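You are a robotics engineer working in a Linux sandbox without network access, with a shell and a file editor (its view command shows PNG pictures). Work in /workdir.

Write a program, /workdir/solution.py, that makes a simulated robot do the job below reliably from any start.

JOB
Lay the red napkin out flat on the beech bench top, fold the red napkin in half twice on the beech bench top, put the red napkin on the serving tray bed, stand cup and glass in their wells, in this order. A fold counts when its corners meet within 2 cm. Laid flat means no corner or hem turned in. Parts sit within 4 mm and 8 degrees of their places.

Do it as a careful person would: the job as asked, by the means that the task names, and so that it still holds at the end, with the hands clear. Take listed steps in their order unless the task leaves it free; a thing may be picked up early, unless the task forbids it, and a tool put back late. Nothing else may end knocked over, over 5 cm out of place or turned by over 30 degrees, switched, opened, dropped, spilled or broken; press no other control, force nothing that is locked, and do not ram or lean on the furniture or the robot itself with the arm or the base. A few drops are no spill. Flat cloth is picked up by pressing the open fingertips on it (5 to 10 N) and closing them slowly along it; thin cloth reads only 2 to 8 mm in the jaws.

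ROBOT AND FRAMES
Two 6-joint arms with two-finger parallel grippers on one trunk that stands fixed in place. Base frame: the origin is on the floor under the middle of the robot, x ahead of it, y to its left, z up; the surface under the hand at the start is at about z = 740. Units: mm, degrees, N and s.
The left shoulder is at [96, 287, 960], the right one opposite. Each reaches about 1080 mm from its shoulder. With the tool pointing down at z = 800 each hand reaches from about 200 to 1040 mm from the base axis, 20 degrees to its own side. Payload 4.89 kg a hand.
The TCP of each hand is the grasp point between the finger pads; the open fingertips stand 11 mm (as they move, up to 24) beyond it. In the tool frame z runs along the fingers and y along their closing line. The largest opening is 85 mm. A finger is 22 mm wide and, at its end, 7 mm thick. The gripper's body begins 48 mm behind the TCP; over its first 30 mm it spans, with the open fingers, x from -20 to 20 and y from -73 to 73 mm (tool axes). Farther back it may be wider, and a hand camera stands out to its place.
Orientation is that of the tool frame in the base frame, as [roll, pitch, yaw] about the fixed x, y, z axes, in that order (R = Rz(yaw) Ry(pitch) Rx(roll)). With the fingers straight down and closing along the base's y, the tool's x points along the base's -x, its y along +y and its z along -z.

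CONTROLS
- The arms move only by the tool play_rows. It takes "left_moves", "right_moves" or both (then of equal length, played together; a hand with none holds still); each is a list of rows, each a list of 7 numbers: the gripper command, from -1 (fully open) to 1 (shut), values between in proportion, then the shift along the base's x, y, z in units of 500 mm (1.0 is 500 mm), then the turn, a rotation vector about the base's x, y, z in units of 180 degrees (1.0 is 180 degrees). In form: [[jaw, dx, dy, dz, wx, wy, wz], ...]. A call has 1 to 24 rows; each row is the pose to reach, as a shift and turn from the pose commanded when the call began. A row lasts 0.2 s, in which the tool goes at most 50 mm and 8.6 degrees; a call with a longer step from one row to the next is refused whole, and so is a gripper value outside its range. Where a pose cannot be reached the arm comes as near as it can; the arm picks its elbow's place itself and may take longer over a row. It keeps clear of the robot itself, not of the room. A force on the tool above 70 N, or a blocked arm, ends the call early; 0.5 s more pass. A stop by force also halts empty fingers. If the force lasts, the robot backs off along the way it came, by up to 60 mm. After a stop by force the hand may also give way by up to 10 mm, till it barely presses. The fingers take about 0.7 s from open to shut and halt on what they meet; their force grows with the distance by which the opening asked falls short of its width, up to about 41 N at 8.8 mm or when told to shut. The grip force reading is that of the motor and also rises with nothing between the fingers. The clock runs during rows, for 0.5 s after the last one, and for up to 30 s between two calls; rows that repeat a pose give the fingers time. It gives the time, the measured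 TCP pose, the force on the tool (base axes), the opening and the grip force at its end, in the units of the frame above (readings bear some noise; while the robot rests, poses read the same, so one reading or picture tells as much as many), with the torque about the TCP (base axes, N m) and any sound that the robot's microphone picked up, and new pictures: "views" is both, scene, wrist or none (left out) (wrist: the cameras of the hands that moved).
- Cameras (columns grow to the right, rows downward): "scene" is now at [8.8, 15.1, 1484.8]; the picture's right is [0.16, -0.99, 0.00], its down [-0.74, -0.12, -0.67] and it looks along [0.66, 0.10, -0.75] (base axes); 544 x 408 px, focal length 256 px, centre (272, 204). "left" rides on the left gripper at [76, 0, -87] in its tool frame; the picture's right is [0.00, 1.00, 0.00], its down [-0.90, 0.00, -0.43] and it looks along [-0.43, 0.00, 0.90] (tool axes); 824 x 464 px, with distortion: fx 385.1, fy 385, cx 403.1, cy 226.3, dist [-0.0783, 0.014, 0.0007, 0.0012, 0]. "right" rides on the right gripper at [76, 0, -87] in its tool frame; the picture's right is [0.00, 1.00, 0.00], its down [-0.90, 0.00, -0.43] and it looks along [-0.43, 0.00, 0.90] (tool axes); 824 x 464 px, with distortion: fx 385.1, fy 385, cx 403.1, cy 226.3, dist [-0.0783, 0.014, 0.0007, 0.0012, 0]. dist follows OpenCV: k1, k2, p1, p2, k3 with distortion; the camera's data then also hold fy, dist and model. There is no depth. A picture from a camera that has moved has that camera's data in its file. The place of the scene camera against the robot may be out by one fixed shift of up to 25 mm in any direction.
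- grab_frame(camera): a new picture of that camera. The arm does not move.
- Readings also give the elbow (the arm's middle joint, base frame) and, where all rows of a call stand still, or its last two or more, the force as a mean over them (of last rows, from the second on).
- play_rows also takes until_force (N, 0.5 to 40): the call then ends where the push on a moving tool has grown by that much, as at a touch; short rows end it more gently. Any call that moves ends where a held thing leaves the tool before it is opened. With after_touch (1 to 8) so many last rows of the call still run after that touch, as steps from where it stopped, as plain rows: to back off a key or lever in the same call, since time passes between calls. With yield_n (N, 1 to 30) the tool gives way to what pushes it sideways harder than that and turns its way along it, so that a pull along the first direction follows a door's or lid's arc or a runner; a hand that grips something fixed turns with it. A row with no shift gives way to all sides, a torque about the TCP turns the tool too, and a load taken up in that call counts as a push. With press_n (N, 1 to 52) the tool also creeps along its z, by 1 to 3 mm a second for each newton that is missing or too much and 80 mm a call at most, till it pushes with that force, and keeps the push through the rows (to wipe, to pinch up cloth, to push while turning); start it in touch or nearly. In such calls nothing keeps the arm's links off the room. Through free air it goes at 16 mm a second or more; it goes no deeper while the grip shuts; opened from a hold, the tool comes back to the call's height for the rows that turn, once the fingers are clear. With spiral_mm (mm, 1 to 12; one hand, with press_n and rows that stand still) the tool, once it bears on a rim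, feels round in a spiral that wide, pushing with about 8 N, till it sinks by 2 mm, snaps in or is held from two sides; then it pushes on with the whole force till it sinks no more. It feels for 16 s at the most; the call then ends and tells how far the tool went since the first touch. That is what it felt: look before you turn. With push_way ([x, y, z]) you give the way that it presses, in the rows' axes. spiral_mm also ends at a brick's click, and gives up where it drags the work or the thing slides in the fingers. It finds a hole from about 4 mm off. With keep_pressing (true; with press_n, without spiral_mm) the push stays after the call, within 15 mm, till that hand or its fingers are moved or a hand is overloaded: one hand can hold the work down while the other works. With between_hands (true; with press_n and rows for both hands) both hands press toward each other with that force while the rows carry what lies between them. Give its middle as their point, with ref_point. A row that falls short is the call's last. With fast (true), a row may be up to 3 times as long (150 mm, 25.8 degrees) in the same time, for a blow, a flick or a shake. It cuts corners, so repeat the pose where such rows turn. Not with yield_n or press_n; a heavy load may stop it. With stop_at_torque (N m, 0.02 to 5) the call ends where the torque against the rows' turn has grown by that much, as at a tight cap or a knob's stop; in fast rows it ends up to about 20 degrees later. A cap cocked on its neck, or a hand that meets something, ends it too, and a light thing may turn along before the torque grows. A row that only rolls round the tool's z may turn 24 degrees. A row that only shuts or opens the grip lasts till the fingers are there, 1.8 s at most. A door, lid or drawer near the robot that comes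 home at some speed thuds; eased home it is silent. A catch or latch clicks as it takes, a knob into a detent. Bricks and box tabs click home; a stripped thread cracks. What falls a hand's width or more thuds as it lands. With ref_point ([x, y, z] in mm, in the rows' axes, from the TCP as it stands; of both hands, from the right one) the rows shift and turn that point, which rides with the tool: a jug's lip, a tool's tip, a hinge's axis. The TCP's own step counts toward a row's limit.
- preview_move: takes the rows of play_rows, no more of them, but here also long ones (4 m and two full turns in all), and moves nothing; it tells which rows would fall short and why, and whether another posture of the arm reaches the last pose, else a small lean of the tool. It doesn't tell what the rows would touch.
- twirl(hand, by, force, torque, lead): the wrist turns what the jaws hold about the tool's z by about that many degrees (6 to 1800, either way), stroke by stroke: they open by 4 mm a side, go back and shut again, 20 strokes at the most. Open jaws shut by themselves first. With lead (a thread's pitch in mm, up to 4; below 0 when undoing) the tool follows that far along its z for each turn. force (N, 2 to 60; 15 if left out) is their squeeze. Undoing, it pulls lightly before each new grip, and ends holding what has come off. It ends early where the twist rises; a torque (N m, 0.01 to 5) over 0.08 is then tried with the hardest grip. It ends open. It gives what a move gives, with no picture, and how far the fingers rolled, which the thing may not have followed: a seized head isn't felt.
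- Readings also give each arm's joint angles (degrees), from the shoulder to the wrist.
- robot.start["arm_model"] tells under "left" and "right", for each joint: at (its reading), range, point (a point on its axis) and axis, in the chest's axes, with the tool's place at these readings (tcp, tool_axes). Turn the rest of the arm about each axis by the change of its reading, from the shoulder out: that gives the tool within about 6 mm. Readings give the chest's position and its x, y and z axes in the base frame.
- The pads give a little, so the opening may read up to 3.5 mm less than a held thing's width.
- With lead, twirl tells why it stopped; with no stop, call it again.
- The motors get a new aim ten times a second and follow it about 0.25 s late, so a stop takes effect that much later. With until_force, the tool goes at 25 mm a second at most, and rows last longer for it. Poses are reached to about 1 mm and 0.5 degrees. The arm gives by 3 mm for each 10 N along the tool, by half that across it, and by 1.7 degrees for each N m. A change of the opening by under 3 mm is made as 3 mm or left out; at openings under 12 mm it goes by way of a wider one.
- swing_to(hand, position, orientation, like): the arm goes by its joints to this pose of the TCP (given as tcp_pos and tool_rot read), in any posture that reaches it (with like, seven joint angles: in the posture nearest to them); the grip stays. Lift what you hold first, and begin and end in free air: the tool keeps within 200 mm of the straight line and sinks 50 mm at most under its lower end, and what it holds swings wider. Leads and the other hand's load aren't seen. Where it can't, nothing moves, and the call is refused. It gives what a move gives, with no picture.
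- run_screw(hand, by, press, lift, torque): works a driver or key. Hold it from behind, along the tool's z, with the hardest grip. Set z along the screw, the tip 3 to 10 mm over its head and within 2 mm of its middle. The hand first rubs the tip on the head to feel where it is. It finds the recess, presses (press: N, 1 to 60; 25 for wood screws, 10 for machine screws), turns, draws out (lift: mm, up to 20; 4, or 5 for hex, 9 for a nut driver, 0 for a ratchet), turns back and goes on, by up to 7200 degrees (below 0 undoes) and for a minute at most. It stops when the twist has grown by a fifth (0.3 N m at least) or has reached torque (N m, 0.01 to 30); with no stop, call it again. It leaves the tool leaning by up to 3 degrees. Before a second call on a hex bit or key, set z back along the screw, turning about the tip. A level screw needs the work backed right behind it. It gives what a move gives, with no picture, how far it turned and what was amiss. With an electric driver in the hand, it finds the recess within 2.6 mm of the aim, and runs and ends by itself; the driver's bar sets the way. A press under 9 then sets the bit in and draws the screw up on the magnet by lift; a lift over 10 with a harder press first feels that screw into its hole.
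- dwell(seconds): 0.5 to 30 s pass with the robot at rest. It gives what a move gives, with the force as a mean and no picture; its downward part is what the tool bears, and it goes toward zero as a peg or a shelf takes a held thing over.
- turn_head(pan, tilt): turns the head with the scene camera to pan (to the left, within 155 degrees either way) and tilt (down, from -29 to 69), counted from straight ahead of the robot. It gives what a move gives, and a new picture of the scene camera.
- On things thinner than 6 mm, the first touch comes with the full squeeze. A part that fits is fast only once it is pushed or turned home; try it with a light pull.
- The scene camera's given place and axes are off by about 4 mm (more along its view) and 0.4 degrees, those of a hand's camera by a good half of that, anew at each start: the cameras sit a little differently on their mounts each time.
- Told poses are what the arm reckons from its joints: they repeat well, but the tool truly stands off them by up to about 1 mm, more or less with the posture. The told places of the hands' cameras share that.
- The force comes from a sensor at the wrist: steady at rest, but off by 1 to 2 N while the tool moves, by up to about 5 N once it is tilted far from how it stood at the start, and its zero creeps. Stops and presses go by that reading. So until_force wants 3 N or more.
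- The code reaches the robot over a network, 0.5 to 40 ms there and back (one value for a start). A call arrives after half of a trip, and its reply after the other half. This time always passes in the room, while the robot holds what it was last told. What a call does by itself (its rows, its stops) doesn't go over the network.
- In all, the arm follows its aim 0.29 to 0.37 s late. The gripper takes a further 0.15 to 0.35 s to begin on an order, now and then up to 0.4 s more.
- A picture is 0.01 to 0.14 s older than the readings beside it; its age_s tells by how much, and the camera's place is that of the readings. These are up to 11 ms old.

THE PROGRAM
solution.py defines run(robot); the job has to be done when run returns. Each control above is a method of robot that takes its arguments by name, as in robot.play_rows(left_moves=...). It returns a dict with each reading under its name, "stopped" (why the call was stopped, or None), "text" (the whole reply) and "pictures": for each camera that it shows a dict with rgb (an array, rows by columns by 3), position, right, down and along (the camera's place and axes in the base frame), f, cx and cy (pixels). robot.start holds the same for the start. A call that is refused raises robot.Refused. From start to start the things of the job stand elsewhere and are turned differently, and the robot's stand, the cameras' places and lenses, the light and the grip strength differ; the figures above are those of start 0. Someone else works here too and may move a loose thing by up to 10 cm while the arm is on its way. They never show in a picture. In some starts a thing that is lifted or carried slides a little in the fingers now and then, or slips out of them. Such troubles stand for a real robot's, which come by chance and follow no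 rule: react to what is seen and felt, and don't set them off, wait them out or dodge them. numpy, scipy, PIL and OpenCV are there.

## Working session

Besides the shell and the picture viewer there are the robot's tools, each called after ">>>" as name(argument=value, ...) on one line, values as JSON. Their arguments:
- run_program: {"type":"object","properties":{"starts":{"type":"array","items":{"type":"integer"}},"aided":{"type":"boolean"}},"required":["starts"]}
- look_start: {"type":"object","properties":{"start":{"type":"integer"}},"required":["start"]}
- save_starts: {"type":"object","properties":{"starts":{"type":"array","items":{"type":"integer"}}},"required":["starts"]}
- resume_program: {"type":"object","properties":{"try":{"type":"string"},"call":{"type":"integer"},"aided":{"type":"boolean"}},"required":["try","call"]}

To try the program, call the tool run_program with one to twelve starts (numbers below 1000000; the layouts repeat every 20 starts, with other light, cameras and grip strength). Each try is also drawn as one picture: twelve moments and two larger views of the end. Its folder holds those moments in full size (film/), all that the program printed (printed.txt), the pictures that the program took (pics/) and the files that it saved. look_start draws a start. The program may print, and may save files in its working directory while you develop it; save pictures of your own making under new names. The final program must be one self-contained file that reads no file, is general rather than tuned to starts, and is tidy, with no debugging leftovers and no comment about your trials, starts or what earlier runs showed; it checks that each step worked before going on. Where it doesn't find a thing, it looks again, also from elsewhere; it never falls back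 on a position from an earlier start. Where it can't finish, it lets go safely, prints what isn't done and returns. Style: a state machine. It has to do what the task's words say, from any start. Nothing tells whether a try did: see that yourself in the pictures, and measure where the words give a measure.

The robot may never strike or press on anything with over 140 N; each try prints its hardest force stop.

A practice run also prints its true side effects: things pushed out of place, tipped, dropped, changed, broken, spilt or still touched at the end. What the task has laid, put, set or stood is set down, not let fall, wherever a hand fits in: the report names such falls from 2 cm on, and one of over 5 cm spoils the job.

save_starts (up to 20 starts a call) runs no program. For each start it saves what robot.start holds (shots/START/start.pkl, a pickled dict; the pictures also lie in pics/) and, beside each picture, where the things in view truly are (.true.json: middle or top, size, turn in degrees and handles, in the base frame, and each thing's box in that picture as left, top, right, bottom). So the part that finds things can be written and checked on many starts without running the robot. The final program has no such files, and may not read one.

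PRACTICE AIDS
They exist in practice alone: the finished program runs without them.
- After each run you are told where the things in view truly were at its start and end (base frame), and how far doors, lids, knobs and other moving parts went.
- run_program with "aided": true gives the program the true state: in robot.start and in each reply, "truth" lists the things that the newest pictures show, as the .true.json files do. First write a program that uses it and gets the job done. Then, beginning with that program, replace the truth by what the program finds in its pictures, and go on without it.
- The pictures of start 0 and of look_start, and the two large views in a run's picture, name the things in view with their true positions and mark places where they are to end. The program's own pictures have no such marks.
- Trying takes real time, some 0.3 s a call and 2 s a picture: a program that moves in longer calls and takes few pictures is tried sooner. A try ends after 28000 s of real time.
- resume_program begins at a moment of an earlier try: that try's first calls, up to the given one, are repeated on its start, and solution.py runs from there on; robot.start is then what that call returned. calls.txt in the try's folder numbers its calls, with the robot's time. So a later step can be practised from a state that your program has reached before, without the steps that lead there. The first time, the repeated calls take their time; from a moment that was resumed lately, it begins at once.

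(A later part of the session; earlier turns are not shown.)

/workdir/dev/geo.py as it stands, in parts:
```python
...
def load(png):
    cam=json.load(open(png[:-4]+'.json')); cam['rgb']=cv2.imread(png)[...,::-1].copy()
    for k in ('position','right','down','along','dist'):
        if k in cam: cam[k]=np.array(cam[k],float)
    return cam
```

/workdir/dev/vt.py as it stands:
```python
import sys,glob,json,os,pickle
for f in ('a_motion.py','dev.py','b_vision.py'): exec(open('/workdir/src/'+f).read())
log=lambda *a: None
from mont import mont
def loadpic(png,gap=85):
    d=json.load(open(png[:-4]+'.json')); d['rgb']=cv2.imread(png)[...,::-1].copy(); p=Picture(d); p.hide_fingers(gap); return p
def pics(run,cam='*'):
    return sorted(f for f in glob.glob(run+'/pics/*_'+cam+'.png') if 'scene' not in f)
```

```bash
cd /workdir; cat src/b_vision.py
```

```text
# ------------------------------------------------------------------ pictures and maps

# Mixtures of the logarithms of red, green and blue; all but the first ignore the light's strength.
GREY, TAN, WARM, ORANGE, RED = np.float32([[0.3, 0.4, 0.3], [1, -1, 0], [1, 0, -1], [0, 1, -1], [1, -2, 1]])


class Grid:
    """A level raster over the bench; rows run along x and columns along y."""

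    def __init__(self, low, high, cell):
        self.low, self.cell = np.asarray(low, float), cell
        self.shape = tuple(np.ceil((np.asarray(high) - self.low) / cell).astype(int))

    @classmethod
    def around(cls, xy, half, cell):
        return cls(np.asarray(xy[:2]) - half, np.asarray(xy[:2]) + half, cell)

    def xy(self, index):
        return self.low + np.asarray(index, float) * self.cell

    def points(self):
        return self.xy(np.moveaxis(np.indices(self.shape), 0, -1))

    def sample(self, image, xy, outside=0.0):
        index = np.moveaxis((np.asarray(xy) - self.low) / self.cell, -1, 0)
        return ndimage.map_coordinates(image, index.reshape(2, -1), np.float32, order=1,
                                       cval=outside).reshape(index.shape[1:])

    def blur(self, image, mm):
        return cv2.GaussianBlur(image.astype(np.float32), (0, 0), mm / self.cell)

    def spread(self, image, mask, mm):
        """The local mean of the image over the mask, carried on to where the mask is not."""
        shrink = max(1.0, mm / self.cell / 3)
        small = [cv2.resize(np.float32(part), None, fx=1 / shrink, fy=1 / shrink, interpolation=cv2.INTER_AREA)
                 for part in (image * mask, mask)]
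        total, share = [ndimage.gaussian_filter(part, mm / self.cell / shrink) + 1e-3 * part.mean()
                        for part in small]
        return cv2.resize(total / (share + 1e-12), self.shape[::-1])

    def peak(self, image):
        return self.xy(np.unravel_index(np.argmax(image), self.shape))

    def morph(self, mask, operation, mm):
        size = 2 * max(1, round(mm / self.cell)) + 1
        disc = cv2.getStructuringElement(cv2.MORPH_ELLIPSE, (size, size))
        return cv2.morphologyEx(mask.astype(np.uint8), operation, disc) > 0

    def depth(self, mask, border=True):
        """How far each cell of the mask lies from what is not in it."""
        padded = np.pad(mask, 1, constant_values=not border).astype(np.uint8)
        return cv2.distanceTransform(padded, cv2.DIST_L2, 5)[1:-1, 1:-1] * self.cell

    def outline(self, mask):
        contours = cv2.findContours(mask.astype(np.uint8), cv2.RETR_EXTERNAL, cv2.CHAIN_APPROX_NONE)[0]
        return self.xy(max(contours, key=cv2.contourArea)[:, 0, ::-1])

    def area(self, mask):
        return float(mask.sum() * self.cell ** 2)


class Picture:
    """A hand camera's picture, with the parts that show the robot itself marked as hidden."""

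    def __init__(self, data, mounting=np.zeros(4)):
        self.rgb = np.asarray(data["rgb"], np.float32)
        self.axes = np.array([data["right"], data["down"], data["along"]], float)
        self.origin = data["position"] + mounting[:2] @ self.axes[:2]
        self.axes = cv2.Rodrigues(np.array([mounting[3], -mounting[2], 0.0]))[0] @ self.axes
        self.focus = np.array([data["f"], data.get("fy", data["f"])])
        self.centre = np.array([data["cx"], data["cy"]], float)
        self.lens = data.get("dist", [0.0] * 5)
        self.clear = np.ones(self.rgb.shape[:2], np.uint8)

    def project(self, points):
        seen = (points - self.origin) @ self.axes.T
        x, y = np.moveaxis(np.clip(seen[..., :2] / np.maximum(seen[..., 2:], 1.0), -1.6, 1.6), -1, 0)
        k1, k2, p1, p2, k3 = self.lens
        r2 = x * x + y * y
        gain = 1 + r2 * (k1 + r2 * (k2 + r2 * k3))
        bent = np.stack([x * gain + 2 * p1 * x * y + p2 * (r2 + 2 * x * x),
                         y * gain + p1 * (r2 + 2 * y * y) + 2 * p2 * x * y], -1)
        return bent * self.focus + self.centre

    def hide_fingers(self, gap):
        height, width = self.clear.shape
        inner, top = 1.75 * gap - 14, 258 + 0.2 * gap
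        for side in (-1, 1):
            shape = [(inner, top), (inner + 65, top), (inner + 140, top + 75), (inner + 340, height),
                     (inner, height)]
            cv2.fillPoly(self.clear, [np.int32([(self.centre[0] + side * u, v) for u, v in shape])], 0)

    def hide_arm(self, arm):
        for centre, radius in zip(*arm.spheres()):
            distance = (centre - self.origin) @ self.axes[2]
            if distance > 0.6 * norm(centre - self.origin):
                size = self.focus[0] * (radius + 12) * norm(centre - self.origin) / distance ** 2
                cv2.circle(self.clear, tuple(self.project(centre).astype(int).tolist()), int(size), 0, -1)

    def on_plane(self, xy, height):
        """The colours at these points of a level plane, and a weight that is 0 where they are unseen."""
        points = np.dstack([xy, np.full(xy.shape[:2], BENCH_Z + height)])
        pixels = self.project(points).astype(np.float32)
        colours = cv2.remap(self.rgb, pixels, None, cv2.INTER_LINEAR, borderMode=cv2.BORDER_REPLICATE)
        room = cv2.distanceTransform(np.pad(self.clear, 1), cv2.DIST_L2, 3)[1:-1, 1:-1]
        room = np.clip(cv2.remap(room, pixels, None, cv2.INTER_LINEAR) - 2, 0, 30) / 30
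        return colours, room * (300 / np.linalg.norm(points - self.origin, axis=-1)) ** 3


class Map:
    """Pictures laid onto one level plane, as logarithms of their colours."""

    def __init__(self, pictures, grid, height):
        views = [picture.on_plane(grid.points(), height) for picture in pictures]
        self.views = [(np.log(colours + 6), weight ** 3) for colours, weight in views if weight.any()]
        self.total = sum((weight for _, weight in self.views), np.zeros(grid.shape))
        self.grid, self.seen = grid, self.total > 0

    def blend(self, feature):
        """A feature, worked out for each picture alone and averaged in favour of the nearest."""
        parts = (feature(logs, weight > 0) * weight for logs, weight in self.views)
        return sum(parts, np.zeros(self.grid.shape)) / np.where(self.seen, self.total, 1.0)

    def mix(self, amounts):
        return self.blend(lambda logs, seen: logs @ amounts)

    def contrast(self, mm):
        """Brightness against that of the surroundings."""
        return self.blend(lambda logs, seen: logs @ GREY - self.grid.spread(logs @ GREY, seen, mm))

    def dark_lines(self):
        size = 2 * round(4 / self.grid.cell) + 1
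        return self.blend(lambda logs, seen: ndimage.black_tophat(logs @ GREY, size))


# ------------------------------------------------------------------ bench, tray, cup and glass

class Bench:
    """The bench top: the rectangle ahead of the robot over which the tan colour lasts."""

    def __init__(self, pictures):
        grid = Grid((160, -760), (1320, 1100), 4.0)
        view = Map(pictures, grid, 0.0)
        xs, ys = grid.points()[:, 0, 0], grid.points()[0, :, 1]
        tan = view.mix(TAN) * (view.mix(RED) < 0.25)

        def ends(places, band, inside):
            middle = np.searchsorted(places, inside)
            for way in (-1, 1):
                part = band[middle::way]
                drop = np.argmax(np.r_[np.median(part[:-5] - part[5:], axis=1) > 0.07, True])
                yield places[middle] + way * grid.cell * (drop + 3.5)

        near, far = ends(xs, (tan + 0.25 * view.mix(GREY))[:, (ys > -280) & (ys < 680)], 740)
        right, left = ends(ys, tan[(xs > near + 20) & (xs < near + 600)].T, 100)
        self.low, self.high = np.array([near, right]), np.array([far, left])
        if np.any(self.high - self.low < (500, 900)):
            raise Setback("the bench top was not made out")

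    def depth(self, xy):
        return np.minimum(xy - self.low, self.high - xy).min(-1)

    def grid(self, cell):
        return Grid(self.low, self.high, cell)


class Tray:
    """The serving tray; its first axis points from the bed to the wells."""
    HALF, HEIGHT, FLOOR, BED = np.array([165.0, 125.0]), 14.0, 6.0, (-42.0, 0.0)
    LABELS = ((84.0, 58.0), (84.0, -58.0))

    def __init__(self, centre, yaw):
        self.centre, self.yaw = np.array(centre, float), yaw
        self.axes = np.array([heading(yaw), heading(yaw + 90)])

    def at(self, local):
        return self.centre + np.asarray(local) @ self.axes

    def distance(self, xy):
        beyond = np.abs((xy - self.centre) @ self.axes.T) - self.HALF
        return np.linalg.norm(np.maximum(beyond, 0), axis=-1) + np.minimum(beyond.max(-1), 0)

    @classmethod
    def find(cls, pictures, bench):
        """Fits a rectangle that is darker inside along all its border, with lettering at one end."""
        grid = bench.grid(4.0)
        view = Map(pictures, grid, cls.HEIGHT)
        slopes = np.float32([view.blend(lambda logs, seen: np.gradient(logs @ GREY, axis=k)) for k in (0, 1)])
        slopes /= np.hypot(np.hypot(*slopes), 0.1)
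        lettering = grid.blur(np.clip(view.contrast(5), 0, 0.4), 8)
        stencil, guesses = Grid.around((0, 0), 222, 4.0).points() + 2, []
        for yaw in range(0, 180, 2):
            distance = cls((0, 0), yaw).distance(stencil)
            border = np.exp(-(distance / 5) ** 2)
            score = sum(cv2.filter2D(slope, -1, np.float32(normal * border / border.sum() / grid.cell),
                                     borderType=cv2.BORDER_CONSTANT)
                        for slope, normal in zip(slopes, np.gradient(distance)))
            for tray in (cls(grid.peak(score), yaw), cls(grid.peak(score), yaw + 180)):
                guesses.append((score.max() + 2 * grid.sample(lettering, tray.at(cls.LABELS)).min(), tray))
        score, tray = max(guesses, key=lambda guess: guess[0])
        log('  tray score', round(score, 2), max(g[0] for g in guesses if abs(wrap(g[1].yaw - tray.yaw)) > 20).round(2))  #dev
        if score < 0.3:
            raise Setback("the tray was not found")
        return tray


def trace_circle(grid, image, radius, near, within, gain=None, strict=True):
    """The centre of the circle along which the image, or the given function of its outward slope,
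    is greatest; None if too little of it is round."""
    rays = heading(np.arange(0, 360, 5.0)).T
    radii = radius + np.arange(-4, 4.1, 0.25)

    def response(centres, radii):
        points = centres[..., None, None, :] + rays[:, None] * radii[:, None]
        if gain is None:
            return grid.sample(image, points)
        outward = rays[:, None] * 0.75
        return gain(grid.sample(image, points + outward) - grid.sample(image, points - outward))

    centres = Grid.around(near, within, 1.0).points().reshape(-1, 2)
    scores = np.sqrt(np.maximum(response(centres, np.array([radius])), 0)).mean((1, 2))
    centre = centres[np.argmax(scores)]
    found = radii[np.argmax(response(centre, radii), axis=1)]
    terms = np.c_[rays, np.ones(len(rays))]
    fit = optimize.least_squares(lambda q: terms @ q - found, [0, 0, radius], loss="cauchy", f_scale=0.4)
    log('  circle', radius, fit.x.round(2), 'round', np.mean(np.abs(fit.fun) < 0.9).round(2))  #dev
    if np.mean(np.abs(fit.fun) < 0.9) > (0.55 if strict else 0.35) and abs(fit.x[2] - radius) < (2 if strict else 4):
        return centre + fit.x[:2]
    return None


class Vessel:
    """The cup or the glass: its rim, its well in the tray and where it was seen last."""

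    def __init__(self, name, radius, height, well, well_radius):
        self.name, self.radius, self.height = name, radius, height
        self.well, self.well_radius = well, well_radius
        self.xy, self.handle, self.floor, self.served = None, None, 0.0, False

    def trace_well(self, picture, near):
        grid = Grid.around(near, 65, 0.5)
        grey = grid.blur(Map([picture], grid, Tray.HEIGHT).mix(GREY), 0.5)
        return trace_circle(grid, grey, self.well_radius, near, 28, lambda slope: slope)


class Cup(Vessel):
    def __init__(self):
        super().__init__("cup", 28.0, 55.0, (119.0, 58.0), 19.2)

    def search(self, pictures, grid, allowed):
        orange = grid.blur(np.minimum(Map(pictures, grid, 0.8 * self.height).mix(ORANGE), 1.0), 16)
        orange = (orange - np.median(orange)) * allowed
        return grid.peak(orange) if orange.max() > 0.15 else None

    def trace(self, picture, near, strict=True):
        grid = Grid.around(near, 80, 0.5)
        view = Map([picture], grid, self.floor + self.height)
        tints = [grid.blur(view.mix(amounts), 0.5) for amounts in (TAN, ORANGE)]
        orange = np.minimum(np.hypot(*[tint - np.median(tint[view.seen]) for tint in tints]), 0.35)
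        centre = trace_circle(grid, orange, self.radius, near, 27, lambda slope: -slope, strict)
        if strict and centre is not None:
            angles = np.arange(0, 360, 3.0)
            spokes = centre + heading(angles).T[:, None] * np.arange(32, 44)[:, None]
            self.handle = angles[np.argmax(grid.sample(orange, spokes).mean(1))]
        return centre


class Glass(Vessel):
    def __init__(self):
        super().__init__("glass", 24.3, 76.0, (119.0, -58.0), 23.5)

    def search(self, pictures, grid, allowed):
        """A dark ring that is dark in each of its eighths."""
        lines = grid.blur(np.minimum(Map(pictures, grid, self.height).dark_lines(), 0.5), 1.5)
        stencil = Grid.around((0, 0), 20.5 * grid.cell, grid.cell).points() + grid.cell / 2
        ring = np.abs(np.linalg.norm(stencil, axis=-1) - self.radius) < 1.5
        eighth = np.floor(np.arctan2(stencil[..., 1], stencil[..., 0]) * 4 / np.pi) % 8
        arcs = [np.float32(ring & (eighth == k)) for k in range(8)]
        score = np.sort([cv2.filter2D(lines, -1, arc / arc.sum()) for arc in arcs], axis=0)[1] * allowed
        log('  glass score', score.max().round(3), (score * (np.linalg.norm(grid.points() - grid.peak(score), axis=-1) > 60)).max().round(3))  #dev
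        return grid.peak(score) if score.max() > 0.07 else None

    def trace(self, picture, near, strict=True):
        grid = Grid.around(near, 65, 0.5)
        lines = grid.blur(Map([picture], grid, self.floor + self.height).dark_lines(), 0.7)
        return trace_circle(grid, lines, self.radius, near, 27, strict=strict)


# ------------------------------------------------------------------ the napkin

class Cloth:
    """The napkin's outline: what is red, with the white stripes that adjoin it."""

    def __init__(self, pictures, bench, grid, height=2.0):
        self.grid = grid
        view = Map(pictures, grid, height)
        self.on_bench = bench.depth(grid.points()) > 3
        self.seen = view.seen & self.on_bench
        self.red = view.mix(RED) > 0.45
        mask = grid.morph(view.blend(self.likeness) > 0.5, cv2.MORPH_CLOSE, 2) & self.seen
        mask = grid.morph(ndimage.binary_fill_holes(mask), cv2.MORPH_OPEN, 1)
        labels, count = ndimage.label(mask)
        reds = ndimage.sum(self.red, labels, range(1, count + 1))
        if not count or reds.max() * grid.cell ** 2 < 1500:
            raise Setback("the napkin is not in view")
        self.mask = labels == 1 + np.argmax(reds)
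        self.area, self.outline = grid.area(self.mask), grid.outline(self.mask)
        self.centre = grid.points()[self.mask].mean(0)

    def likeness(self, logs, seen):
        """0 on the ground and 1 on the cloth."""
        grid, seen = self.grid, seen & self.on_bench
        red = grid.morph((logs @ RED > 0.45) & seen, cv2.MORPH_OPEN, 3)
        if not red.any():
            return np.zeros(grid.shape)
        away = grid.depth(~red, border=False)
        ground = seen & (away > 18)
        ground &= ~grid.morph(logs @ ORANGE > np.median(logs[ground] @ ORANGE) + 0.25, cv2.MORPH_DILATE, 5)
        base = grid.spread(logs @ RED, ground, 25)
        reddish = (logs @ RED - base) / np.maximum(grid.spread(logs @ RED, red, 15) - base, 0.5)
        pale = (grid.spread(logs @ WARM, ground, 25) - logs @ WARM) / 0.36
        bright = (logs[..., 2] - grid.spread(logs[..., 2], red, 15)) / 0.8
        on_dark = grid.spread(logs[..., 1], ground, 25) < grid.spread(logs[..., 1], red, 15) + 0.35
        white = np.where(on_dark, bright - 0.15, np.minimum(pale, bright))
        return (np.clip(1.25 * reddish - 0.125, 0, 1) + np.clip(1.25 * white - 0.125, 0, 1)) * (away < 20)

    def unseen_edge(self):
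        """The points of the outline beyond which the napkin may go on out of view."""
        blind = self.grid.morph(self.on_bench & ~self.seen, cv2.MORPH_DILATE, 5)
        return self.outline[self.grid.sample(np.float32(blind), self.outline, outside=1.0) > 0.5]

    def share_near(self, xy, radius):
        return self.grid.sample(self.grid.blur(self.mask, radius / 2), xy)

    def outward(self, xy, radius=40.0):
        """The direction in which the cloth ends at this point of its outline."""
        points = self.grid.points()[self.mask]
        return unit(xy - points[np.linalg.norm(points - xy, axis=1) < radius].mean(0))

    def tips(self):
        """The outline's points, sharpest first."""
        tips = []
        for point in self.outline[np.argsort(self.share_near(self.outline, 30))]:
            if all(norm(point - tip) > 50 for tip in tips):
                tips.append(point)
        return tips

    def beside(self, tip, distance):
        """The two points of the outline that lie this far to either side of a tip."""
        ring = np.roll(self.outline, -np.argmin(np.linalg.norm(self.outline - tip, axis=1)), axis=0)
        far = np.flatnonzero(np.linalg.norm(ring - tip, axis=1) > distance)
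        return [ring[far[0]], ring[far[-1]]] if len(far) else []

    def has_moved_in(self, picture):
        """Whether this picture's red matches the napkin's clearly better some way off than in place."""
        view = Map([picture], self.grid, 2.0)
        seen = view.seen & self.on_bench
        now = np.float32(np.where(view.mix(RED) > 0.45, 1, -1) * seen)
        reach = int(110 / self.grid.cell)
        before = np.pad(np.float32(np.where(self.red & self.mask, 1, -1)), reach, constant_values=-1)
        agreement = cv2.matchTemplate(before, now, cv2.TM_CCORR) * self.grid.cell ** 2 / 2
        near = int(6 / self.grid.cell)
        in_place = agreement[reach - near:reach + near + 1, reach - near:reach + near + 1].max()
        log('  gain', round(agreement.max() - in_place), 'wrong', round(self.grid.area(seen) / 2 - in_place))  #dev
        return agreement.max() - in_place > 1500


class Quad:
    """An outline taken as four sides; side k runs anticlockwise from corner k to the next."""

    def __init__(self, cloth):
        outline = cloth.outline
        if cv2.contourArea(np.float32(outline), oriented=True) < 0:
            outline = outline[::-1]
        yaw = cv2.minAreaRect(np.float32(outline))[2]
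        ends = [np.argmax(outline @ heading(yaw + 45 + 90 * k)) for k in range(4)]
        self.tips = outline[ends]
        self.edges = [outline[(a + np.arange((b - a) % len(outline) + 1)) % len(outline)]
                      for a, b in zip(ends, np.roll(ends, -1))]
        self.corners = np.array([self.meeting(k) for k in range(4)])
        self.bluntness = cdist(self.corners, outline).min(1)
        self.sides = np.linalg.norm(np.roll(self.corners, -1, 0) - self.corners, axis=1)
        self.diagonals = np.linalg.norm(self.corners[:2] - self.corners[2:], axis=1)
        middles = [edge[len(edge) // 7:len(edge) - len(edge) // 7] for edge in self.edges]
        self.dents = np.array([((edge - self.corners[k]) @ left_of(self.along(k))).max()
                               for k, edge in enumerate(middles)])
        self.area, self.centre = cloth.area, self.corners.mean(0)

    def meeting(self, k):
        """Where the sides would meet if they ran on straight to this corner."""
        normals, offsets = [], []
        for edge in (self.edges[k - 1], self.edges[k]):
            distance = np.linalg.norm(edge - self.tips[k], axis=1)
            points = edge[(distance > 12) & (distance < 70)]
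            if len(points) < 10:
                return self.tips[k]
            line = cv2.fitLine(np.float32(points), cv2.DIST_FAIR, 0, 0.01, 0.01).ravel()
            normals.append(left_of(line[:2]))
            offsets.append(normals[-1] @ line[2:])
        return np.linalg.solve(normals, offsets) if abs(np.linalg.det(normals)) > 0.4 else self.tips[k]

    def corner(self, k):
        return self.corners[k % 4]

    def along(self, k):
        return unit(self.corner(k + 1) - self.corner(k))

    def on_side(self, k, share=0.5):
        """The outline's point across from this share of the way along a side."""
        aim = self.corner(k) + share * (self.corner(k + 1) - self.corner(k))
        edge, inward = self.edges[k % 4] - aim, left_of(self.along(k))
        near = np.argsort(np.abs(edge @ self.along(k)))[:15]
        return aim + inward * np.median(edge[near] @ inward)
```

```bash
cd /workdir; cat runs/054_start9/log.txt | grep -v circle | cut -c1-260; echo ------; grep -E '^(Q|T|pulled|variant|SETB|==|quad)' runs/054_start15/log.txt | cut -c1-240
```

```text
variant {'taut1': 328, 'lines': ['13', 'a', 'b'], 'force': 5, 'hold': 15}
== survey 0.0
  tray score 0.87 0.72
  glass score 0.25 0.06
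layout [ 334. -394.] [1126.  794.] [590. 514.] 202 [ 464.5 -175. ] [ 481.  -284.5] [ 726.  -235.2] [604.  -4.]
== prepare 4.0
tray [593.4 517.5] -157.8 [array([505.3, 418.4]), array([461.1, 526.7])]
calibrated left [460.5 527.    0.6  -0.3] [ 0.1 -0. ] misfit 0.18
calibrated right [ 481.9 -285.    -0.6    0.2] [0.1 0.2] misfit 0.08
== clear_workplace 45.1
gripped cup t 60.1 | l [477.6, -174.3, 768.0, -59.9, -0.1, 0.2] F[-0.6, 0.3, 2.7] gap 54.4 ff 26.5 | r [430.3, -480.2, 1059.6, 0.2, 0.2, -0.3] F[0.0, 0.1, 0.1] gap 85.1 ff 0.1
touched True 0.9 carrying -0.7 t 77.0 | l [844.0, 536.0, 767.9, -22.3, -0.1, 0.0] F[0.1, -0.1, 0.6] gap 54.4 ff 26.9 | r [430.4, -480.3, 1059.6, 0.2, 0.2, -0.3] F[0.4, 0.0, 0.0] gap 85.1 ff 0.0
== clear_workplace 80.5
gripped glass t 93.7 | l [482.1, -284.6, 788.3, -45.0, 0.0, 0.1] F[-0.1, 0.1, 0.8] gap 50.4 ff 34.1 | r [430.2, -480.0, 1060.2, -0.0, -0.2, 0.2] F[0.3, 0.3, 0.0] gap 85.1 ff 0.0
touched True 0.2 carrying -1.0 t 110.3 | l [844.6, 385.7, 788.2, -13.0, 0.2, -0.0] F[0.0, -0.1, 0.0] gap 49.9 ff 40.4 | r [430.4, -479.8, 1060.3, -0.0, -0.2, 0.2] F[0.4, 0.1, 0.4] gap 85.1 ff 0.1
== clear_workplace 114.0
T heap t 114.0 [[676, -117, 741], [771, -291, 758], [730, -193, 755], [845, -234, 749]] open 0.36 top 780.0 pairs [ 93.8  94.3 205.7]
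Q heap 199 106 122 206 diag 94 94 z [1, 18, 15, 9]
pinched t 131.0 | l [682.2, -137.0, 741.6, -34.7, 0.3, 0.1] F[-0.2, -0.9, 6.6] gap 0.0 ff 33.6 | r [825.6, -235.8, 742.9, 145.3, 0.2, -0.2] F[-1.6, -0.7, 8.1] gap 2.9 ff 15.4
SETBACK the left hand has no cloth END
------
variant {'taut1': 328, 'wait': 1}
== survey 0.0
== prepare 4.2
== clear_workplace 47.1
== clear_workplace 79.3
SETBACK the way is out of reach or too near the other arm
== recover 106.5
== survey 109.6
== prepare 114.3
== clear_workplace 114.3
T heap t 114.3 [[712, -112, 741], [769, -323, 750], [748, -198, 753], [849, -269, 749]] open 0.36 top 776.0 pairs [ 94.   96.5 218.7]
Q heap 219 127 124 209 diag 94 97 z [1, 10, 13, 9]
T hang t 141.4 [[350, 103, 961], [378, -112, 829], [340, -173, 1051], [344, -97, 1012]] open 0.13 top 1130.0 pairs [ 85.5 186.7 290.5]
T laid t 147.7 [[603, 133, 741], [461, -108, 743], [663, -182, 749], [638, -95, 744]] open 0.6 top 770.0 pairs [ 90.7 177.5 320.8]
== inspect 150.8
quad share 0.671 sides [290.2 252.8 318.8 187. ] diag [409.  336.1] blunt [4.2 5.6 2.  0. ] dents [ 43.9   1.5 -25.5  -7.3] corners [[602.0, 143.0], [455.0, -107.0], [655.0, -262.0], [758.0, 39.0]]
T inspected t 155.4 [[606, 140, 741], [461, -109, 743], [667, -183, 748], [634, -86, 744]] open 0.66 top 770.0 pairs [102.5 174.5 328.8]
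T hang t 173.5 [[347, 141, 951], [358, -182, 874], [377, -170, 1138], [344, -67, 1010]] open 0.15 top 1138.0 pairs [167.6 178.7 364.1]
== inspect 182.6
quad share 0.598 sides [349.2 336.2 408.3 144. ] diag [497.5 371.5] blunt [ 3.   5.  66.4  5.2] dents [15.5  4.9 47.6 -0.1] corners [[586.0, 159.0], [522.0, -184.0], [848.0, -264.0], [726.0, 126.0]]
T inspected t 189.6 [[588, 158, 741], [527, -185, 743], [814, -198, 741], [637, -56, 747]] open 0.6 top 772.0 pairs [169.6 219.6 421.7]
T hang t 207.9 [[775, 86, 1101], [773, -252, 1111], [770, -283, 778], [755, 59, 775]] open 0.09 top 1117.0 pairs [327.7 334.5 490.4]
== inspect 216.9
quad share 1.006 sides [343.2 351.1 353.3 350.5] diag [499.9 488.6] blunt [0.5 6.6 2.5 3.5] dents [9.5 3.7 1.9 6.7] corners [[386.0, 77.0], [382.0, -266.0], [732.0, -283.0], [737.0, 70.0]]
T inspected t 224.5 [[388, 88, 741], [389, -255, 745], [733, -285, 741], [737, 69, 741]] open 0.99 top 752.0 pairs [343.  345.3 508.1]
== smooth_corners 224.5
== inspect 237.0
quad share 1.015 sides [360.8 362.8 358.4 351.6] diag [511.5 502.1] blunt [ 2.  13.6  4.4  4. ] dents [13.5  7.1  2.5 12.2] corners [[387.0, 90.0], [372.0, -271.0], [735.0, -285.0], [738.0, 74.0]]
T inspected t 243.5 [[388, 88, 741], [385, -261, 741], [733, -285, 741], [736, 69, 741]] open 0.99 top 750.0 pairs [348.5 348.8 508.1]
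T flat t 243.5 [[388, 88, 741], [385, -261, 741], [733, -285, 741], [736, 69, 741]] open 0.99 top 750.0 pairs [348.5 348.8 508.1]
Q flat 349 349 354 349 diag 508 482 z [1, 1, 1, 1]
quad share 1.017 sides [360.3 362.8 358.8 351.9] diag [512.2 501.5] blunt [ 2.3 12.7  4.8  3.8] dents [14.7  6.1  2.4 11.9] corners [[386.0, 90.0], [372.0, -270.0], [735.0, -285.0], [738.0, 73.0]]
T inspected t 308.5 [[388, 88, 741], [385, -261, 741], [733, -285, 741], [736, 69, 741]] open 0.99 top 750.0 pairs [348.5 348.8 508.1]
T ironed t 308.5 [[388, 88, 741], [385, -261, 741], [733, -285, 741], [736, 69, 741]] open 0.99 top 750.0 pairs [348.5 348.8 508.1]
Q ironed 349 349 354 349 diag 508 482 z [1, 1, 1, 1]
T hang t 334.6 [[352, -167, 786], [364, -186, 792], [701, -271, 784], [690, -269, 787]] open 0.1 top 964.0 pairs [ 11.6  23.3 364.2]
T FOLD1 t 345.0 [[373, -106, 742], [386, -110, 744], [722, -208, 741], [707, -199, 744]] open 0.52 top 756.0 pairs [ 13.7  17.7 363.6]
T hang t 368.1 [[743, -159, 777], [742, -158, 796], [758, -178, 796], [759, -155, 791]] open 0.07 top 969.0 pairs [18.  19.1 30.8]
T FOLD2 t 380.9 [[637, -153, 741], [604, -145, 740], [628, -177, 741], [631, -153, 744]] open 0.28 top 776.0 pairs [ 6.7 24.4 40. ]
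```

```bash
cd /workdir; cat dev/sn.py; cat dev/sm.py; cat dev/q.py; cat dev/ed.py; ls runs/053_start3 runs/053_start3/pics | head -30; python3 - <<'E'
import json,glob
f=sorted(glob.glob('/workdir/shots/*/pics/*.true.json'))[:1] or sorted(glob.glob('/workdir/shots/*/*.true.json'))[:1]
print(f)
d=json.load(open(f[0]))
for t in (d['things'] if isinstance(d,dict) else d):
    print(t)
E
```

```text
# sn.py run tag start:index ... -> top-down views of what the program saw at logged moments
from vt import *
import re
def timed(d):
    ts=[float(l.split()[1]) for l in open(d+'/calls.txt') if 'grab_frame' in l]
    fs=sorted(glob.glob(d+'/pics/*.png'))[3:]
    return list(zip(ts,fs))
def colour(P,g,z=2.):
    m=Map(P,g,z)
    return np.ascontiguousarray(np.dstack([np.exp(m.mix(np.float32(v)))-6 for v in np.eye(3)[::-1]]).clip(0,255).astype(np.uint8))
def moments(d,tag):
    out=[];t0=0
    for l in open(d+'/log.txt'):
        if l.startswith('== '): t0=float(l.split()[2])
        if l.startswith('T '+tag): out.append((t0,float(l.split()[3]),np.array(eval(l[l.index('[['):l.index(']]')+2]))))
    return out
if __name__=='__main__':
    run,tag=sys.argv[1:3]; ims=[]; half=float(os.environ.get('HALF',240)); px=int(os.environ.get('PX',380))
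    for a in sys.argv[3:]:
        s,idx=a.split(':'); d=f'/workdir/runs/{run}_start{s}'; M=moments(d,tag)
        for i in (range(len(M)) if idx=='*' else map(int,idx.split(','))):
            t0,t1,oc=M[i]
            P=[loadpic(f) for t,f in timed(d) if t0<t<=t1+0.05 and 'scene' not in f]
            c=(oc[:,:2].min(0)+oc[:,:2].max(0))/2
            if tag=='FOLD1' or tag=='FOLD2' or tag=='SERVED':
                g=Grid.around(c,330,3.); m=Map(P,g,2.); r=g.morph((m.mix(RED)>0.45)&m.seen,cv2.MORPH_CLOSE,8); lab,n=ndimage.label(r); k=1+np.argmax(ndimage.sum(r,lab,range(1,n+1))); c=g.points()[lab==k].mean(0)
            g=Grid.around(c,half,2*half/px); im=colour(P,g)
            for q in oc: cv2.circle(im,tuple(((q[:2]-g.low)/g.cell)[::-1].astype(int).tolist()),3,(255,0,0),-1)
            im=np.ascontiguousarray(im[::-1,::-1][:px,:px]); cv2.putText(im,f'{s}:{i}',(3,15),0,0.55,(0,255,0),2); ims.append(im)
    n=int(os.environ.get('COLS',4))
    while len(ims)%n: ims.append(ims[0]*0)
    cv2.imwrite('m.png',np.vstack([np.hstack(ims[i:i+n]) for i in range(0,len(ims),n)]))
import sys,glob,re
# compact summary of logs: sm.py run [starts]
run=sys.argv[1]
for d in sorted(glob.glob(f'/workdir/runs/{run}_start*'),key=lambda d:int(d.split('start')[1])):
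    s=d.split('start')[1]
    if len(sys.argv)>2 and s not in sys.argv[2:]: continue
    out=[]
    for l in open(d+'/log.txt'):
        w=l.split()
        if l.startswith('== '):
            n={'pick_tip':'TIP','hang_from_slant':'SL','hang_from_corners':'CO','relay':'RE','square_up':'SQ','first_fold':'F1','second_fold':'F2','serve_napkin':'TOW','serve_vessel':'V','smooth_corners':'SW','unfold':'UNF'}.get(w[1])
            if n: out.append(n)
            t=w[2]
        elif l.startswith('tail'): out.append('t'+w[-1])
        elif l.startswith('pinched'):
            g=re.findall(r'gap ([\d.-]+)',l); out.append('('+'/'.join(x for x in g if float(x)<20)+')')
        elif l.startswith('quad share'):
            f=lambda k:[float(x) for x in re.search(k+r' \[(.*?)\]',l).group(1).split()]
            out.append(f"[{float(w[2]):.2f}"+(f" s{min(f('sides')):.0f} b{max(f('blunt')):.0f} d{max(f('dents')):.0f} x{max(f('diag'))-min(f('diag')):.0f}]" if float(w[2])>0.85 else ']'))
        elif l.startswith('T FOLD') or l.startswith('T SERVED'): out.append('<'+w[1][-1]+' '+' '.join(l.split('pairs')[1].strip(' []\n').split()[:3 if w[1]!='FOLD1' else 2])+'>')
        elif l.startswith('SETBACK'): out.append('!'+''.join(w[-2:])[:14] if 'stopped' not in l else '!slip' if 'held thing' in l else '!FORCE')
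        elif l.startswith('vessel off') or l.startswith('served off'): out.append(' '.join(w[2:]))
    print(s,'T'+t+':',*out)
import os,json,shutil
def queue(vs):
    shutil.rmtree('/workdir/dev/q',ignore_errors=True); os.makedirs('/workdir/dev/q'); os.chmod('/workdir/dev/q',0o777)
    for i,v in enumerate(vs): json.dump(v,open(f'/workdir/dev/q/{i:03d}.todo','w'))
import os
os.chdir('/workdir/src')
def sub(f,a,b):
    s=open(f).read(); assert s.count(a)==1,(f,a,s.count(a)); open(f,'w').write(s.replace(a,b))
def cut(f,a,b,new):
    s=open(f).read(); i=s.index(a); j=s.index(b,i) if b else len(s); open(f,'w').write(s[:i]+new+s[j:])
runs/053_start3:
calls.txt
film
film.png
log.txt
pics
printed.txt
solution.py

runs/053_start3/pics:
000_left.json
000_left.png
000_right.json
000_right.png
000_scene.json
000_scene.png
002_left.json
002_left.png
003_right.json
003_right.png
005_left.json
005_left.png
006_right.json
006_right.png
009_left.json
009_left.png
012_left.json
012_left.png
016_left.json
016_left.png
['/workdir/shots/0/pics/000_left.true.json']
{'name': 'red napkin', 'centre': [870.0, -134.0, 747.0], 'corners': [[765.0, -39.0, 754.0], [822.0, -251.0, 755.0], [1035.0, -146.0, 745.0], [1031.0, -73.0, 744.0]], 'top_z': 779.0, 'own_corners': [[835.0, -13.0, 741.0], [916.0, -180.0, 755.0], [885.0, -89.0, 754.0], [999.0, -137.0, 749.0]], 'lies_open': 0.36, 'box': [-28, 225, 66, 393]}
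{'name': 'beech bench top', 'top': [880.0, 300.0, 740.0], 'size': [1190.0, 790.0], 'yaw': 90.0}
{'name': 'serving tray bed', 'top': [738.0, 444.0, 746.0], 'size': [234.0, 230.0], 'yaw': -144.0}
{'name': 'serving tray', 'centre': [763.0, 410.0, 747.0], 'size': [250.0, 330.0, 14.0], 'yaw': -144.0, 'tilt': 0, 'foot_top_z': [740.0, 754.0], 'box': [192, 33, 562, 365]}
{'name': 'orange demitasse cup', 'centre': [549.0, -103.0, 767.0], 'size': [76.0, 56.0, 55.0], 'yaw': -110.0, 'tilt': 0, 'foot_top_z': [740.0, 795.0]}
{'name': 'small water glass', 'centre': [605.0, -230.0, 778.0], 'size': [52.0, 52.0, 76.0], 'yaw': -15.0, 'tilt': 0, 'foot_top_z': [740.0, 816.0]}
{'name': 'almond cookie box', 'centre': [585.0, -370.0, 759.0], 'size': [110.0, 52.0, 38.0], 'yaw': -3.0, 'tilt': 0, 'foot_top_z': [740.0, 778.0]}
```

```bash
cd /workdir/src; ls -lt --time-style=+%H:%M x_*; for f in x_common x_z1 x_c1 x_m1 x_p1 x_p2; do echo "#### $f"; cat $f.py; done
```

```text
-rw-r--r-- 1 agent agent  782 23:22 x_i1.py
-rw-r--r-- 1 agent agent 2623 23:22 x_base.py
-rw-r--r-- 1 agent agent 2040 22:02 x_m1.py
-rw-r--r-- 1 agent agent 1288 20:26 x_c1.py
-rw-r--r-- 1 agent agent  796 20:13 x_g3.py
-rw-r--r-- 1 agent agent 1757 20:05 x_z1.py
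-rw-r--r-- 1 agent agent 1123 19:52 x_g2.py
-rw-r--r-- 1 agent agent 1362 19:50 x_f6.py
-rw-r--r-- 1 agent agent 2432 19:50 x_common.py
-rw-r--r-- 1 agent agent 1293 19:31 x_g1.py
-rw-r--r-- 1 agent agent  266 19:18 x_f5.py
-rw-r--r-- 1 agent agent 1104 19:15 x_f4.py
-rw-r--r-- 1 agent agent  454 19:12 x_f3.py
-rw-r--r-- 1 agent agent  731 19:01 x_f2.py
-rw-r--r-- 1 agent agent 1229 18:50 x_s1.py
-rw-r--r-- 1 agent agent  881 18:42 x_p2.py
-rw-r--r-- 1 agent agent  835 18:38 x_p1.py
-rw-r--r-- 1 agent agent  943 18:32 x_f1.py
#### x_common
class Picture:
    def __init__(s,d): s.d=d
def pinch(H,spots,opening,force,dg=15,z=5):
    H.move({h:[at_height(p,45),at_height(p,z)] for h,p in spots.items()},gap=opening)
    H.grip(list(spots),[opening]*5+list(np.arange(opening,11,-dg)[1:])+[0,0,0,0,0],press_n=force)
    show(H,'pinched')
def go(H,goals,height=150):
    P=H.poses()
    H.move({h:[at_height(P[h],max(height,P[h][2]-BENCH_Z)),at_height(g,height)] for h,g in goals.items()})
def spots_of(a,b,inset):
    u=unit(a-b); return a-u*inset,b+u*inset,u
def lay(H,hands,d,v,back,views=None):
    mv=H.move
    H.move=lambda ways,**k: mv({h:[within_reach(h,p) for p in w] for h,w in ways.items()},**k)
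    P={h:H.pose(h) for h in hands}; hang=v.get('hang',205); run=v.get('run',200); tilt=v.get('tilt',30)
    lean=np.r_[0,0,0,0,-d*tilt*v.get('hl',0)]; fw=v.get('fw',50)
    H.move({h:[shifted(at_height(P[h],100),d*0),shifted(at_height(P[h],hang+10),d*fw),shifted(at_height(P[h],hang+10),-d*back)+lean] for h in hands},step=30)
    H.call('dwell',seconds=1.5); log('gaps',[H.gap(h) for h in hands])
    truth(H,'hang')
    for amount in v.get('stretch',[]):
        Q=H.poses(); w=unit(Q['left'][:2]-Q['right'][:2])
        H.move({'left':[shifted(Q['left'],w*amount/2)],'right':[shifted(Q['right'],-w*amount/2)]},step=2); H.call('dwell',seconds=1.0); show(H,'stretch'); truth(H,'stretched')
    if v.get('stretch'):
        Q=H.poses(); w=unit(Q['left'][:2]-Q['right'][:2]); k=sum(v['stretch'])/2
        P={'left':shifted(P['left'],w*k),'right':shifted(P['right'],-w*k)}
    if v.get('dwell'): H.call('dwell',seconds=v['dwell']); truth(H,'dwelt')
    for ax in v.get('shake',[]):
        Q={h:H.pose(h) for h in hands}; w={'z':np.r_[0,0,1.0,0,0,0],'d':np.r_[d,0,0,0,0],'r':np.r_[left_of(d),0,0,0,0]}[ax[0]]*ax[1]
        rows={h:[Q[h]+w*k for k in ax[2]] for h in hands}
        H.play(rows,{h:[0]*len(ax[2]) for h in hands},fast=True); truth(H,'shaken '+ax[0])
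    H.move({h:[shifted(at_height(P[h],z),d*(s-back))+np.r_[0,0,0,0,-d*a*tilt] for s,z,a in v.get('path',((15,170,0),(run-30,28,1),(run,v.get('end',10),1)))] for h in hands},step=v.get('step',25))
    H.move({h:[shifted(H.pose(h),up=6)] for h in hands},gap=v.get('rel',30))
    H.move({h:[shifted(H.pose(h),d*v.get('sweep',0),v.get('sweep',0)*0.5),shifted(H.pose(h),d*v.get('sweep',0),v.get('sweep',0)*0.5)-np.r_[tool_axes(H.pose(h))[:,2]*90,0,0,0]] for h in hands},views='wrist')
    return truth(H,'off')
#### x_z1
def run(robot):
    v=variant(); H=Hands(robot); oc=truth(H,'start')[:,:2]; op=v['op']; c=op/2+v['tail']
    A=(oc[1]+oc[2])/2; B=(oc[0]+oc[3])/2; u=unit(A-B); d=left_of(u)
    b=B+u*c+d*v['w']; a=B+u*(c+4)+d*(172-18)
    sp={'left':pose(a,0,bearing(-d)),'right':pose(b,0,bearing(d))}
    H.move({'left':[pose(a+[0,150],150,-45)],'right':[pose(b-[0,150],150,45)]}); go(H,sp)
    pinch(H,sp,op,10); truth(H,'pinched')
    L=353-c-op/2; P=H.poses()
    def way(pts,step=25,**k): H.move({h:[within_reach(h,shifted(at_height(P[h],z),u*s)) for s,z in pts] for h in HANDS},step=step,**k)
    way([(80,120),(200,L+30),(-20,L+30)],30); H.call('dwell',seconds=1.5); truth(H,'hang'); log('gaps',[H.gap(h) for h in HANDS])
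    half=(L+v['tail'])/2
    way([(10,L+10),(100,L-40),(210,L-half-15)]); o=truth(H,'lower')[:,:2]
    s2=((o[1]+o[2])/2-P['right'][:2])@u+v['tail']
    way([(s2+half-v['tail'],L-half-8),(s2+0.5*(L-half),0.68*(L-half)),(s2,v['hover'])],20); o=truth(H,'hover',True)[:,:2]; H.picture('right'); H.picture('left')
    Q=H.poses(); tgt=(o[1]+o[2])/2; e=tgt+u*v['tail']+d*v['w']-Q['right'][:2]; log('corr',e)
    H.move({h:[shifted(Q[h],e),at_height(shifted(Q[h],e),10)] for h in HANDS},step=6)
    H.grip(HANDS,[0]*5,press_n=v['press']); truth(H,'pressed'); H.picture('right'); Q=H.poses()
    ops=list(np.arange(12,op+v.get('more',0),8))+[op+v.get('more',0)]*3
    H.play({h:[shifted(Q[h],u*o_/2) for o_ in ([0]+ops)[:-1]] for h in HANDS},{h:ops for h in HANDS},press_n=v['press']); truth(H,'wiped'); H.picture('right')
    H.move({h:[shifted(H.pose(h),up=70)] for h in HANDS},step=15); oc=truth(H,'off')[:,:2]; H.picture('right')
    H.move({'left':[pose([550,450],250,0)],'right':[pose(oc.mean(0)+u*87,230,0,(-10,0))]},gap=85); H.picture('right')
#### x_c1
def run(robot):
    v=variant(); H=Hands(robot); oc=truth(H,'start')[:,:2]; n=thing(H); log(n)
    bed=thing(H,'serving tray bed'); B=np.array(bed['top'][:2])
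    K=oc.mean(0); cs=np.array(n['corners'])[:,:2]; C=cs[np.argmax(np.linalg.norm(cs-K,axis=1))]
    d=unit(C-K); a0=bearing(d); a1=67.0; ins=v['inset']
    H.move({'right':[pose([500,-250],250,0)]})
    flip=180*v.get('flip',0)
    p=pose(C-d*ins,0,a0-flip); go(H,{'left':p}); H.picture('left')
    pinch(H,{'left':p},v['op'],8); truth(H,'pinched')
    G=H.pose('left')[:2]; R=norm(G-K)-124
    end=B+heading(a1)*R; run_in=end-heading(a1)*330
    way=[]; c=G-d*R*1.2
    pts=[G+(run_in-G)*t for t in np.linspace(0,1,5)]+[run_in+(end-run_in)*t for t in np.linspace(0,1,12)[1:]]
    for q in pts:
        c=q-unit(q-c)*R*1.2; way.append(pose(q,v['lift'],bearing(q-c)-flip))
    way[-1]=at_height(way[-1],16); way[-2]=at_height(way[-2],26)
    H.move({'left':way[:9]},step=20); truth(H,'mid')
    H.move({'left':way[9:]},step=20); truth(H,'there')
    if v.get('press'): H.grip(['left'],[0,0,0,0,15,30,45,60,v['op']+8,v['op']+8,v['op']+8],press_n=v['press'])
    else: H.grip(['left'],[v['op']]*3)
    H.move({'left':[at_height(H.pose('left'),120),pose(B-[60,0],200,0,(-15,0))]},gap=85,views='wrist'); truth(H,'off'); log(thing(H))
#### x_m1

def setup(robot, low, high, tray):
    V.update(variant())
    J=Job(robot); b=Bench.__new__(Bench); b.low,b.high=np.array(low,float),np.array(high,float)
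    J.layout=Layout(b,Tray(tray[:2],tray[2]),()); return J,J.hands
def oc(H):
    H.call('grab_frame',camera='scene'); return np.array(thing(H)['own_corners'],float)
def closeup(J,xy,tag,hand,yaws,h=170,ahead=0):
    for yaw in yaws:
        p=nearest_yaw(hand,looking_down(xy-h*np.tan(np.radians(ahead))*heading(yaw),h,yaw,12-ahead))
        J.hands.travel({hand:p},gap=85); P=J.hands.picture(hand); u,v=P.project(np.r_[xy,745]).astype(int)
        im=np.pad(P.rgb,((100,100),(100,100),(0,0)))[v:v+200,u:u+200,::-1]; cv2.imwrite(f'c_{tag}_{int(yaw)}.png',cv2.resize(im,None,fx=2,fy=2,interpolation=cv2.INTER_CUBIC))
def run(robot):
    J,H=setup(robot,(435,-295),(1225,895),(673,481,253))
    C=oc(H); print(C.tolist()); k=1
    out=unit(C[k,:2]-C[(k+2)%4,:2]); tip=C[(k+2)%4,:2]+495*out
    H.travel({'right':Hands.REST['right']})
    if V.get('look'):
        closeup(J,C[k,:2],'a','left',[45,-45,135],h=150,ahead=30)
    for z,press in V['sweeps']:
        yaw=bearing(out)+90
        a=nearest_yaw('left',pose(tip-50*out,z,yaw),180)
        if press:
            hold=nearest_yaw('right',pose(tip-230*out,4,yaw),180)
            H.travel({'left':at_height(a,40),'right':at_height(hold,40)},gap=0)
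            H.move({'right':[hold]},step=20); H.grip(['right'],[0]*5,press_n=8,keep_pressing=True)
        else: H.travel({'left':at_height(a,40)},gap=0)
        H.move({'left':[a]},step=20)
        if press:
            H.grip(['left'],[0]*4,press_n=press); a=H.pose('left')
            H.move({'left':[shifted(a,62*out)]},step=6,press_n=press)
        else: H.move({'left':[shifted(a,62*out)]},step=6)
        print('end',H.force('left'),height_of(H.pose('left')).round(1),oc(H)[k])
        H.move({h:[at_height(p,60)] for h,p in H.poses().items() if height_of(p)<50})
        print(z,press,oc(H).tolist())
        closeup(J,tip-10*out,f'b{z}_{press}','left',[45],h=150,ahead=30)
#### x_p1
def run(robot):
    v=variant(); H=Hands(robot); oc=truth(H,'start')[:,:2]
    A=(oc[1]+oc[2])/2; B=(oc[0]+oc[3])/2; M=(A+B)/2; u=unit(A-B); d=left_of(u)
    H.move({'left':[pose([650,450],200,0)]})
    for t in v['tests']:
        p=pose(M+d*t['inset']+u*t.get('x',0),0,bearing(d),d*t.get('pitch',0)); g=t['gap']
        go(H,{'right':p},80)
        H.move({'right':[at_height(p,4)]},gap=g)
        H.grip(['right'],[g]*6,press_n=t['force'],views='wrist'); show(H,'pressed')
        for gs in t['gs']:
            H.grip(['right'],gs,press_n=t['force'],views='wrist'); show(H,'closing')
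        H.move({'right':[at_height(p,45)]},views='wrist'); show(H,'up')
        H.move({'right':[at_height(p,5)]})
        H.grip(['right'],[0,0,0,0,20,40,g,g],press_n=5)
        H.move({'right':[at_height(p,80)]},views='wrist'); truth(H,'after')
#### x_p2
def run(robot):
    v=variant(); H=Hands(robot); oc=truth(H,'start')[:,:2]
    A=(oc[1]+oc[2])/2; B=(oc[0]+oc[3])/2; M=(A+B)/2; u=unit(A-B); d=left_of(u)
    H.move({'left':[pose([650,450],200,0)]})
    for t in v['tests']:
        p=pose(oc[3]+d*t['at'][1]+u*t['at'][0],0,bearing(d)); s=u*t['by'][0]+d*t['by'][1]
        go(H,{'right':p},40)
        H.move({'right':[at_height(p,6)]},gap=0)
        if t['force']:
            H.grip(['right'],[0]*6,press_n=t['force']); show(H,'pressed')
            H.move({'right':[shifted(H.pose('right'),s)]},step=3,press_n=t['force']); show(H,'slid')
        else:
            H.move({'right':[at_height(p,t['z'])]*2}); show(H,'low')
            H.move({'right':[shifted(at_height(p,t['z']),s)]},step=3); show(H,'slid')
        H.move({'right':[at_height(H.pose('right'),40)]}); o=truth(H,str(t))[:,:2]; log('   moved',(o-oc).tolist()); oc=o
```

```bash
cd /workdir/runs; ls -d */ | sed 's/_start.*//' | sort | uniq -c | awk '{printf "%s:%s ", $2,$1}'; echo; for r in $(ls -d */ | sed 's/_start.*//' | sort -u); do d=$(ls -d ${r}_start* | head -1); for f in ../src/x_*.py; do l=$(sed -n 3p $f); if [ -n "$l" ] && grep -qF -- "$l" $d/solution.py 2>/dev/null; then echo -n "$r:$(basename $f .py) "; fi; done; done; echo
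```

```text
002:1 003:2 004:6 005:1 006:1 007:1 008:1 009:1 010:1 011:1 012:12 013:1 014:1 015:1 016:1 017:1 018:1 019:1 020:1 021:12 022:1 023:1 024:1 025:1 026:1 027:1 028:1 029:1 030:1 031:1 032:1 033:1 034:1 035:1 036:1 037:1 038:1 039:1 040:1 041:1 042:1 043:1 044:1 045:1 046:1 047:1 048:1 049:1 050:3 051:12 052:1 053:12 054:12 
016:x_common 016:x_f1 016:x_f2 016:x_f3 016:x_f5 016:x_f6 016:x_p1 016:x_p2 017:x_common 017:x_f1 017:x_f2 017:x_f3 017:x_f5 017:x_f6 017:x_p1 017:x_p2 018:x_common 018:x_f2 018:x_f6 018:x_p1 018:x_p2 019:x_common 019:x_f2 019:x_f6 019:x_p1 019:x_p2 020:x_common 020:x_f1 020:x_f2 020:x_f3 020:x_f5 020:x_f6 020:x_p1 020:x_p2 021:x_common 021:x_g2 021:x_g3 021:x_s1 022:x_common 022:x_f2 022:x_f6 022:x_p1 022:x_p2 023:x_common 023:x_f2 023:x_f6 023:x_p1 023:x_p2 024:x_common 024:x_f2 024:x_f6 024:x_p1 024:x_p2 025:x_common 025:x_f2 025:x_f6 025:x_p1 025:x_p2 026:x_common 026:x_f2 026:x_f6 026:x_p1 026:x_p2 027:x_common 027:x_f2 027:x_f6 027:x_p1 027:x_p2 028:x_common 028:x_f1 028:x_f3 028:x_f5 028:x_f6 029:x_common 029:x_f1 029:x_f3 029:x_f5 029:x_f6 030:x_common 030:x_f1 030:x_f3 030:x_f4 030:x_f5 031:x_common 031:x_f5 032:x_common 032:x_f2 032:x_f6 032:x_p1 032:x_p2 033:x_common 033:x_f2 033:x_f6 033:x_p1 033:x_p2 034:x_common 034:x_g1 035:x_common 035:x_g1 036:x_common 036:x_g1 037:x_common 037:x_g1 038:x_common 038:x_f2 038:x_f6 038:x_p1 038:x_p2 039:x_common 039:x_f2 039:x_f6 039:x_p1 039:x_p2 040:x_common 040:x_f2 040:x_f6 040:x_p1 040:x_p2 041:x_common 041:x_f2 041:x_f6 041:x_p1 041:x_p2 042:x_common 042:x_f2 042:x_f6 042:x_g2 042:x_g3 042:x_p1 042:x_p2 042:x_s1 043:x_common 043:x_f2 043:x_f6 043:x_g2 043:x_g3 043:x_p1 043:x_p2 043:x_s1 044:x_common 044:x_f2 044:x_f6 044:x_p1 044:x_p2 045:x_common 045:x_f2 045:x_f6 045:x_p1 045:x_p2 046:x_common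 046:x_f2 046:x_f6 046:x_p1 046:x_p2 047:x_common 047:x_f6 047:x_z1 048:x_common 048:x_f6 048:x_g2 048:x_g3 048:x_s1 048:x_z1 049:x_c1 049:x_common 049:x_f6 050:x_m1 051:x_m1 052:x_m1 053:x_m1 054:x_base 054:x_i1 054:x_m1 
```

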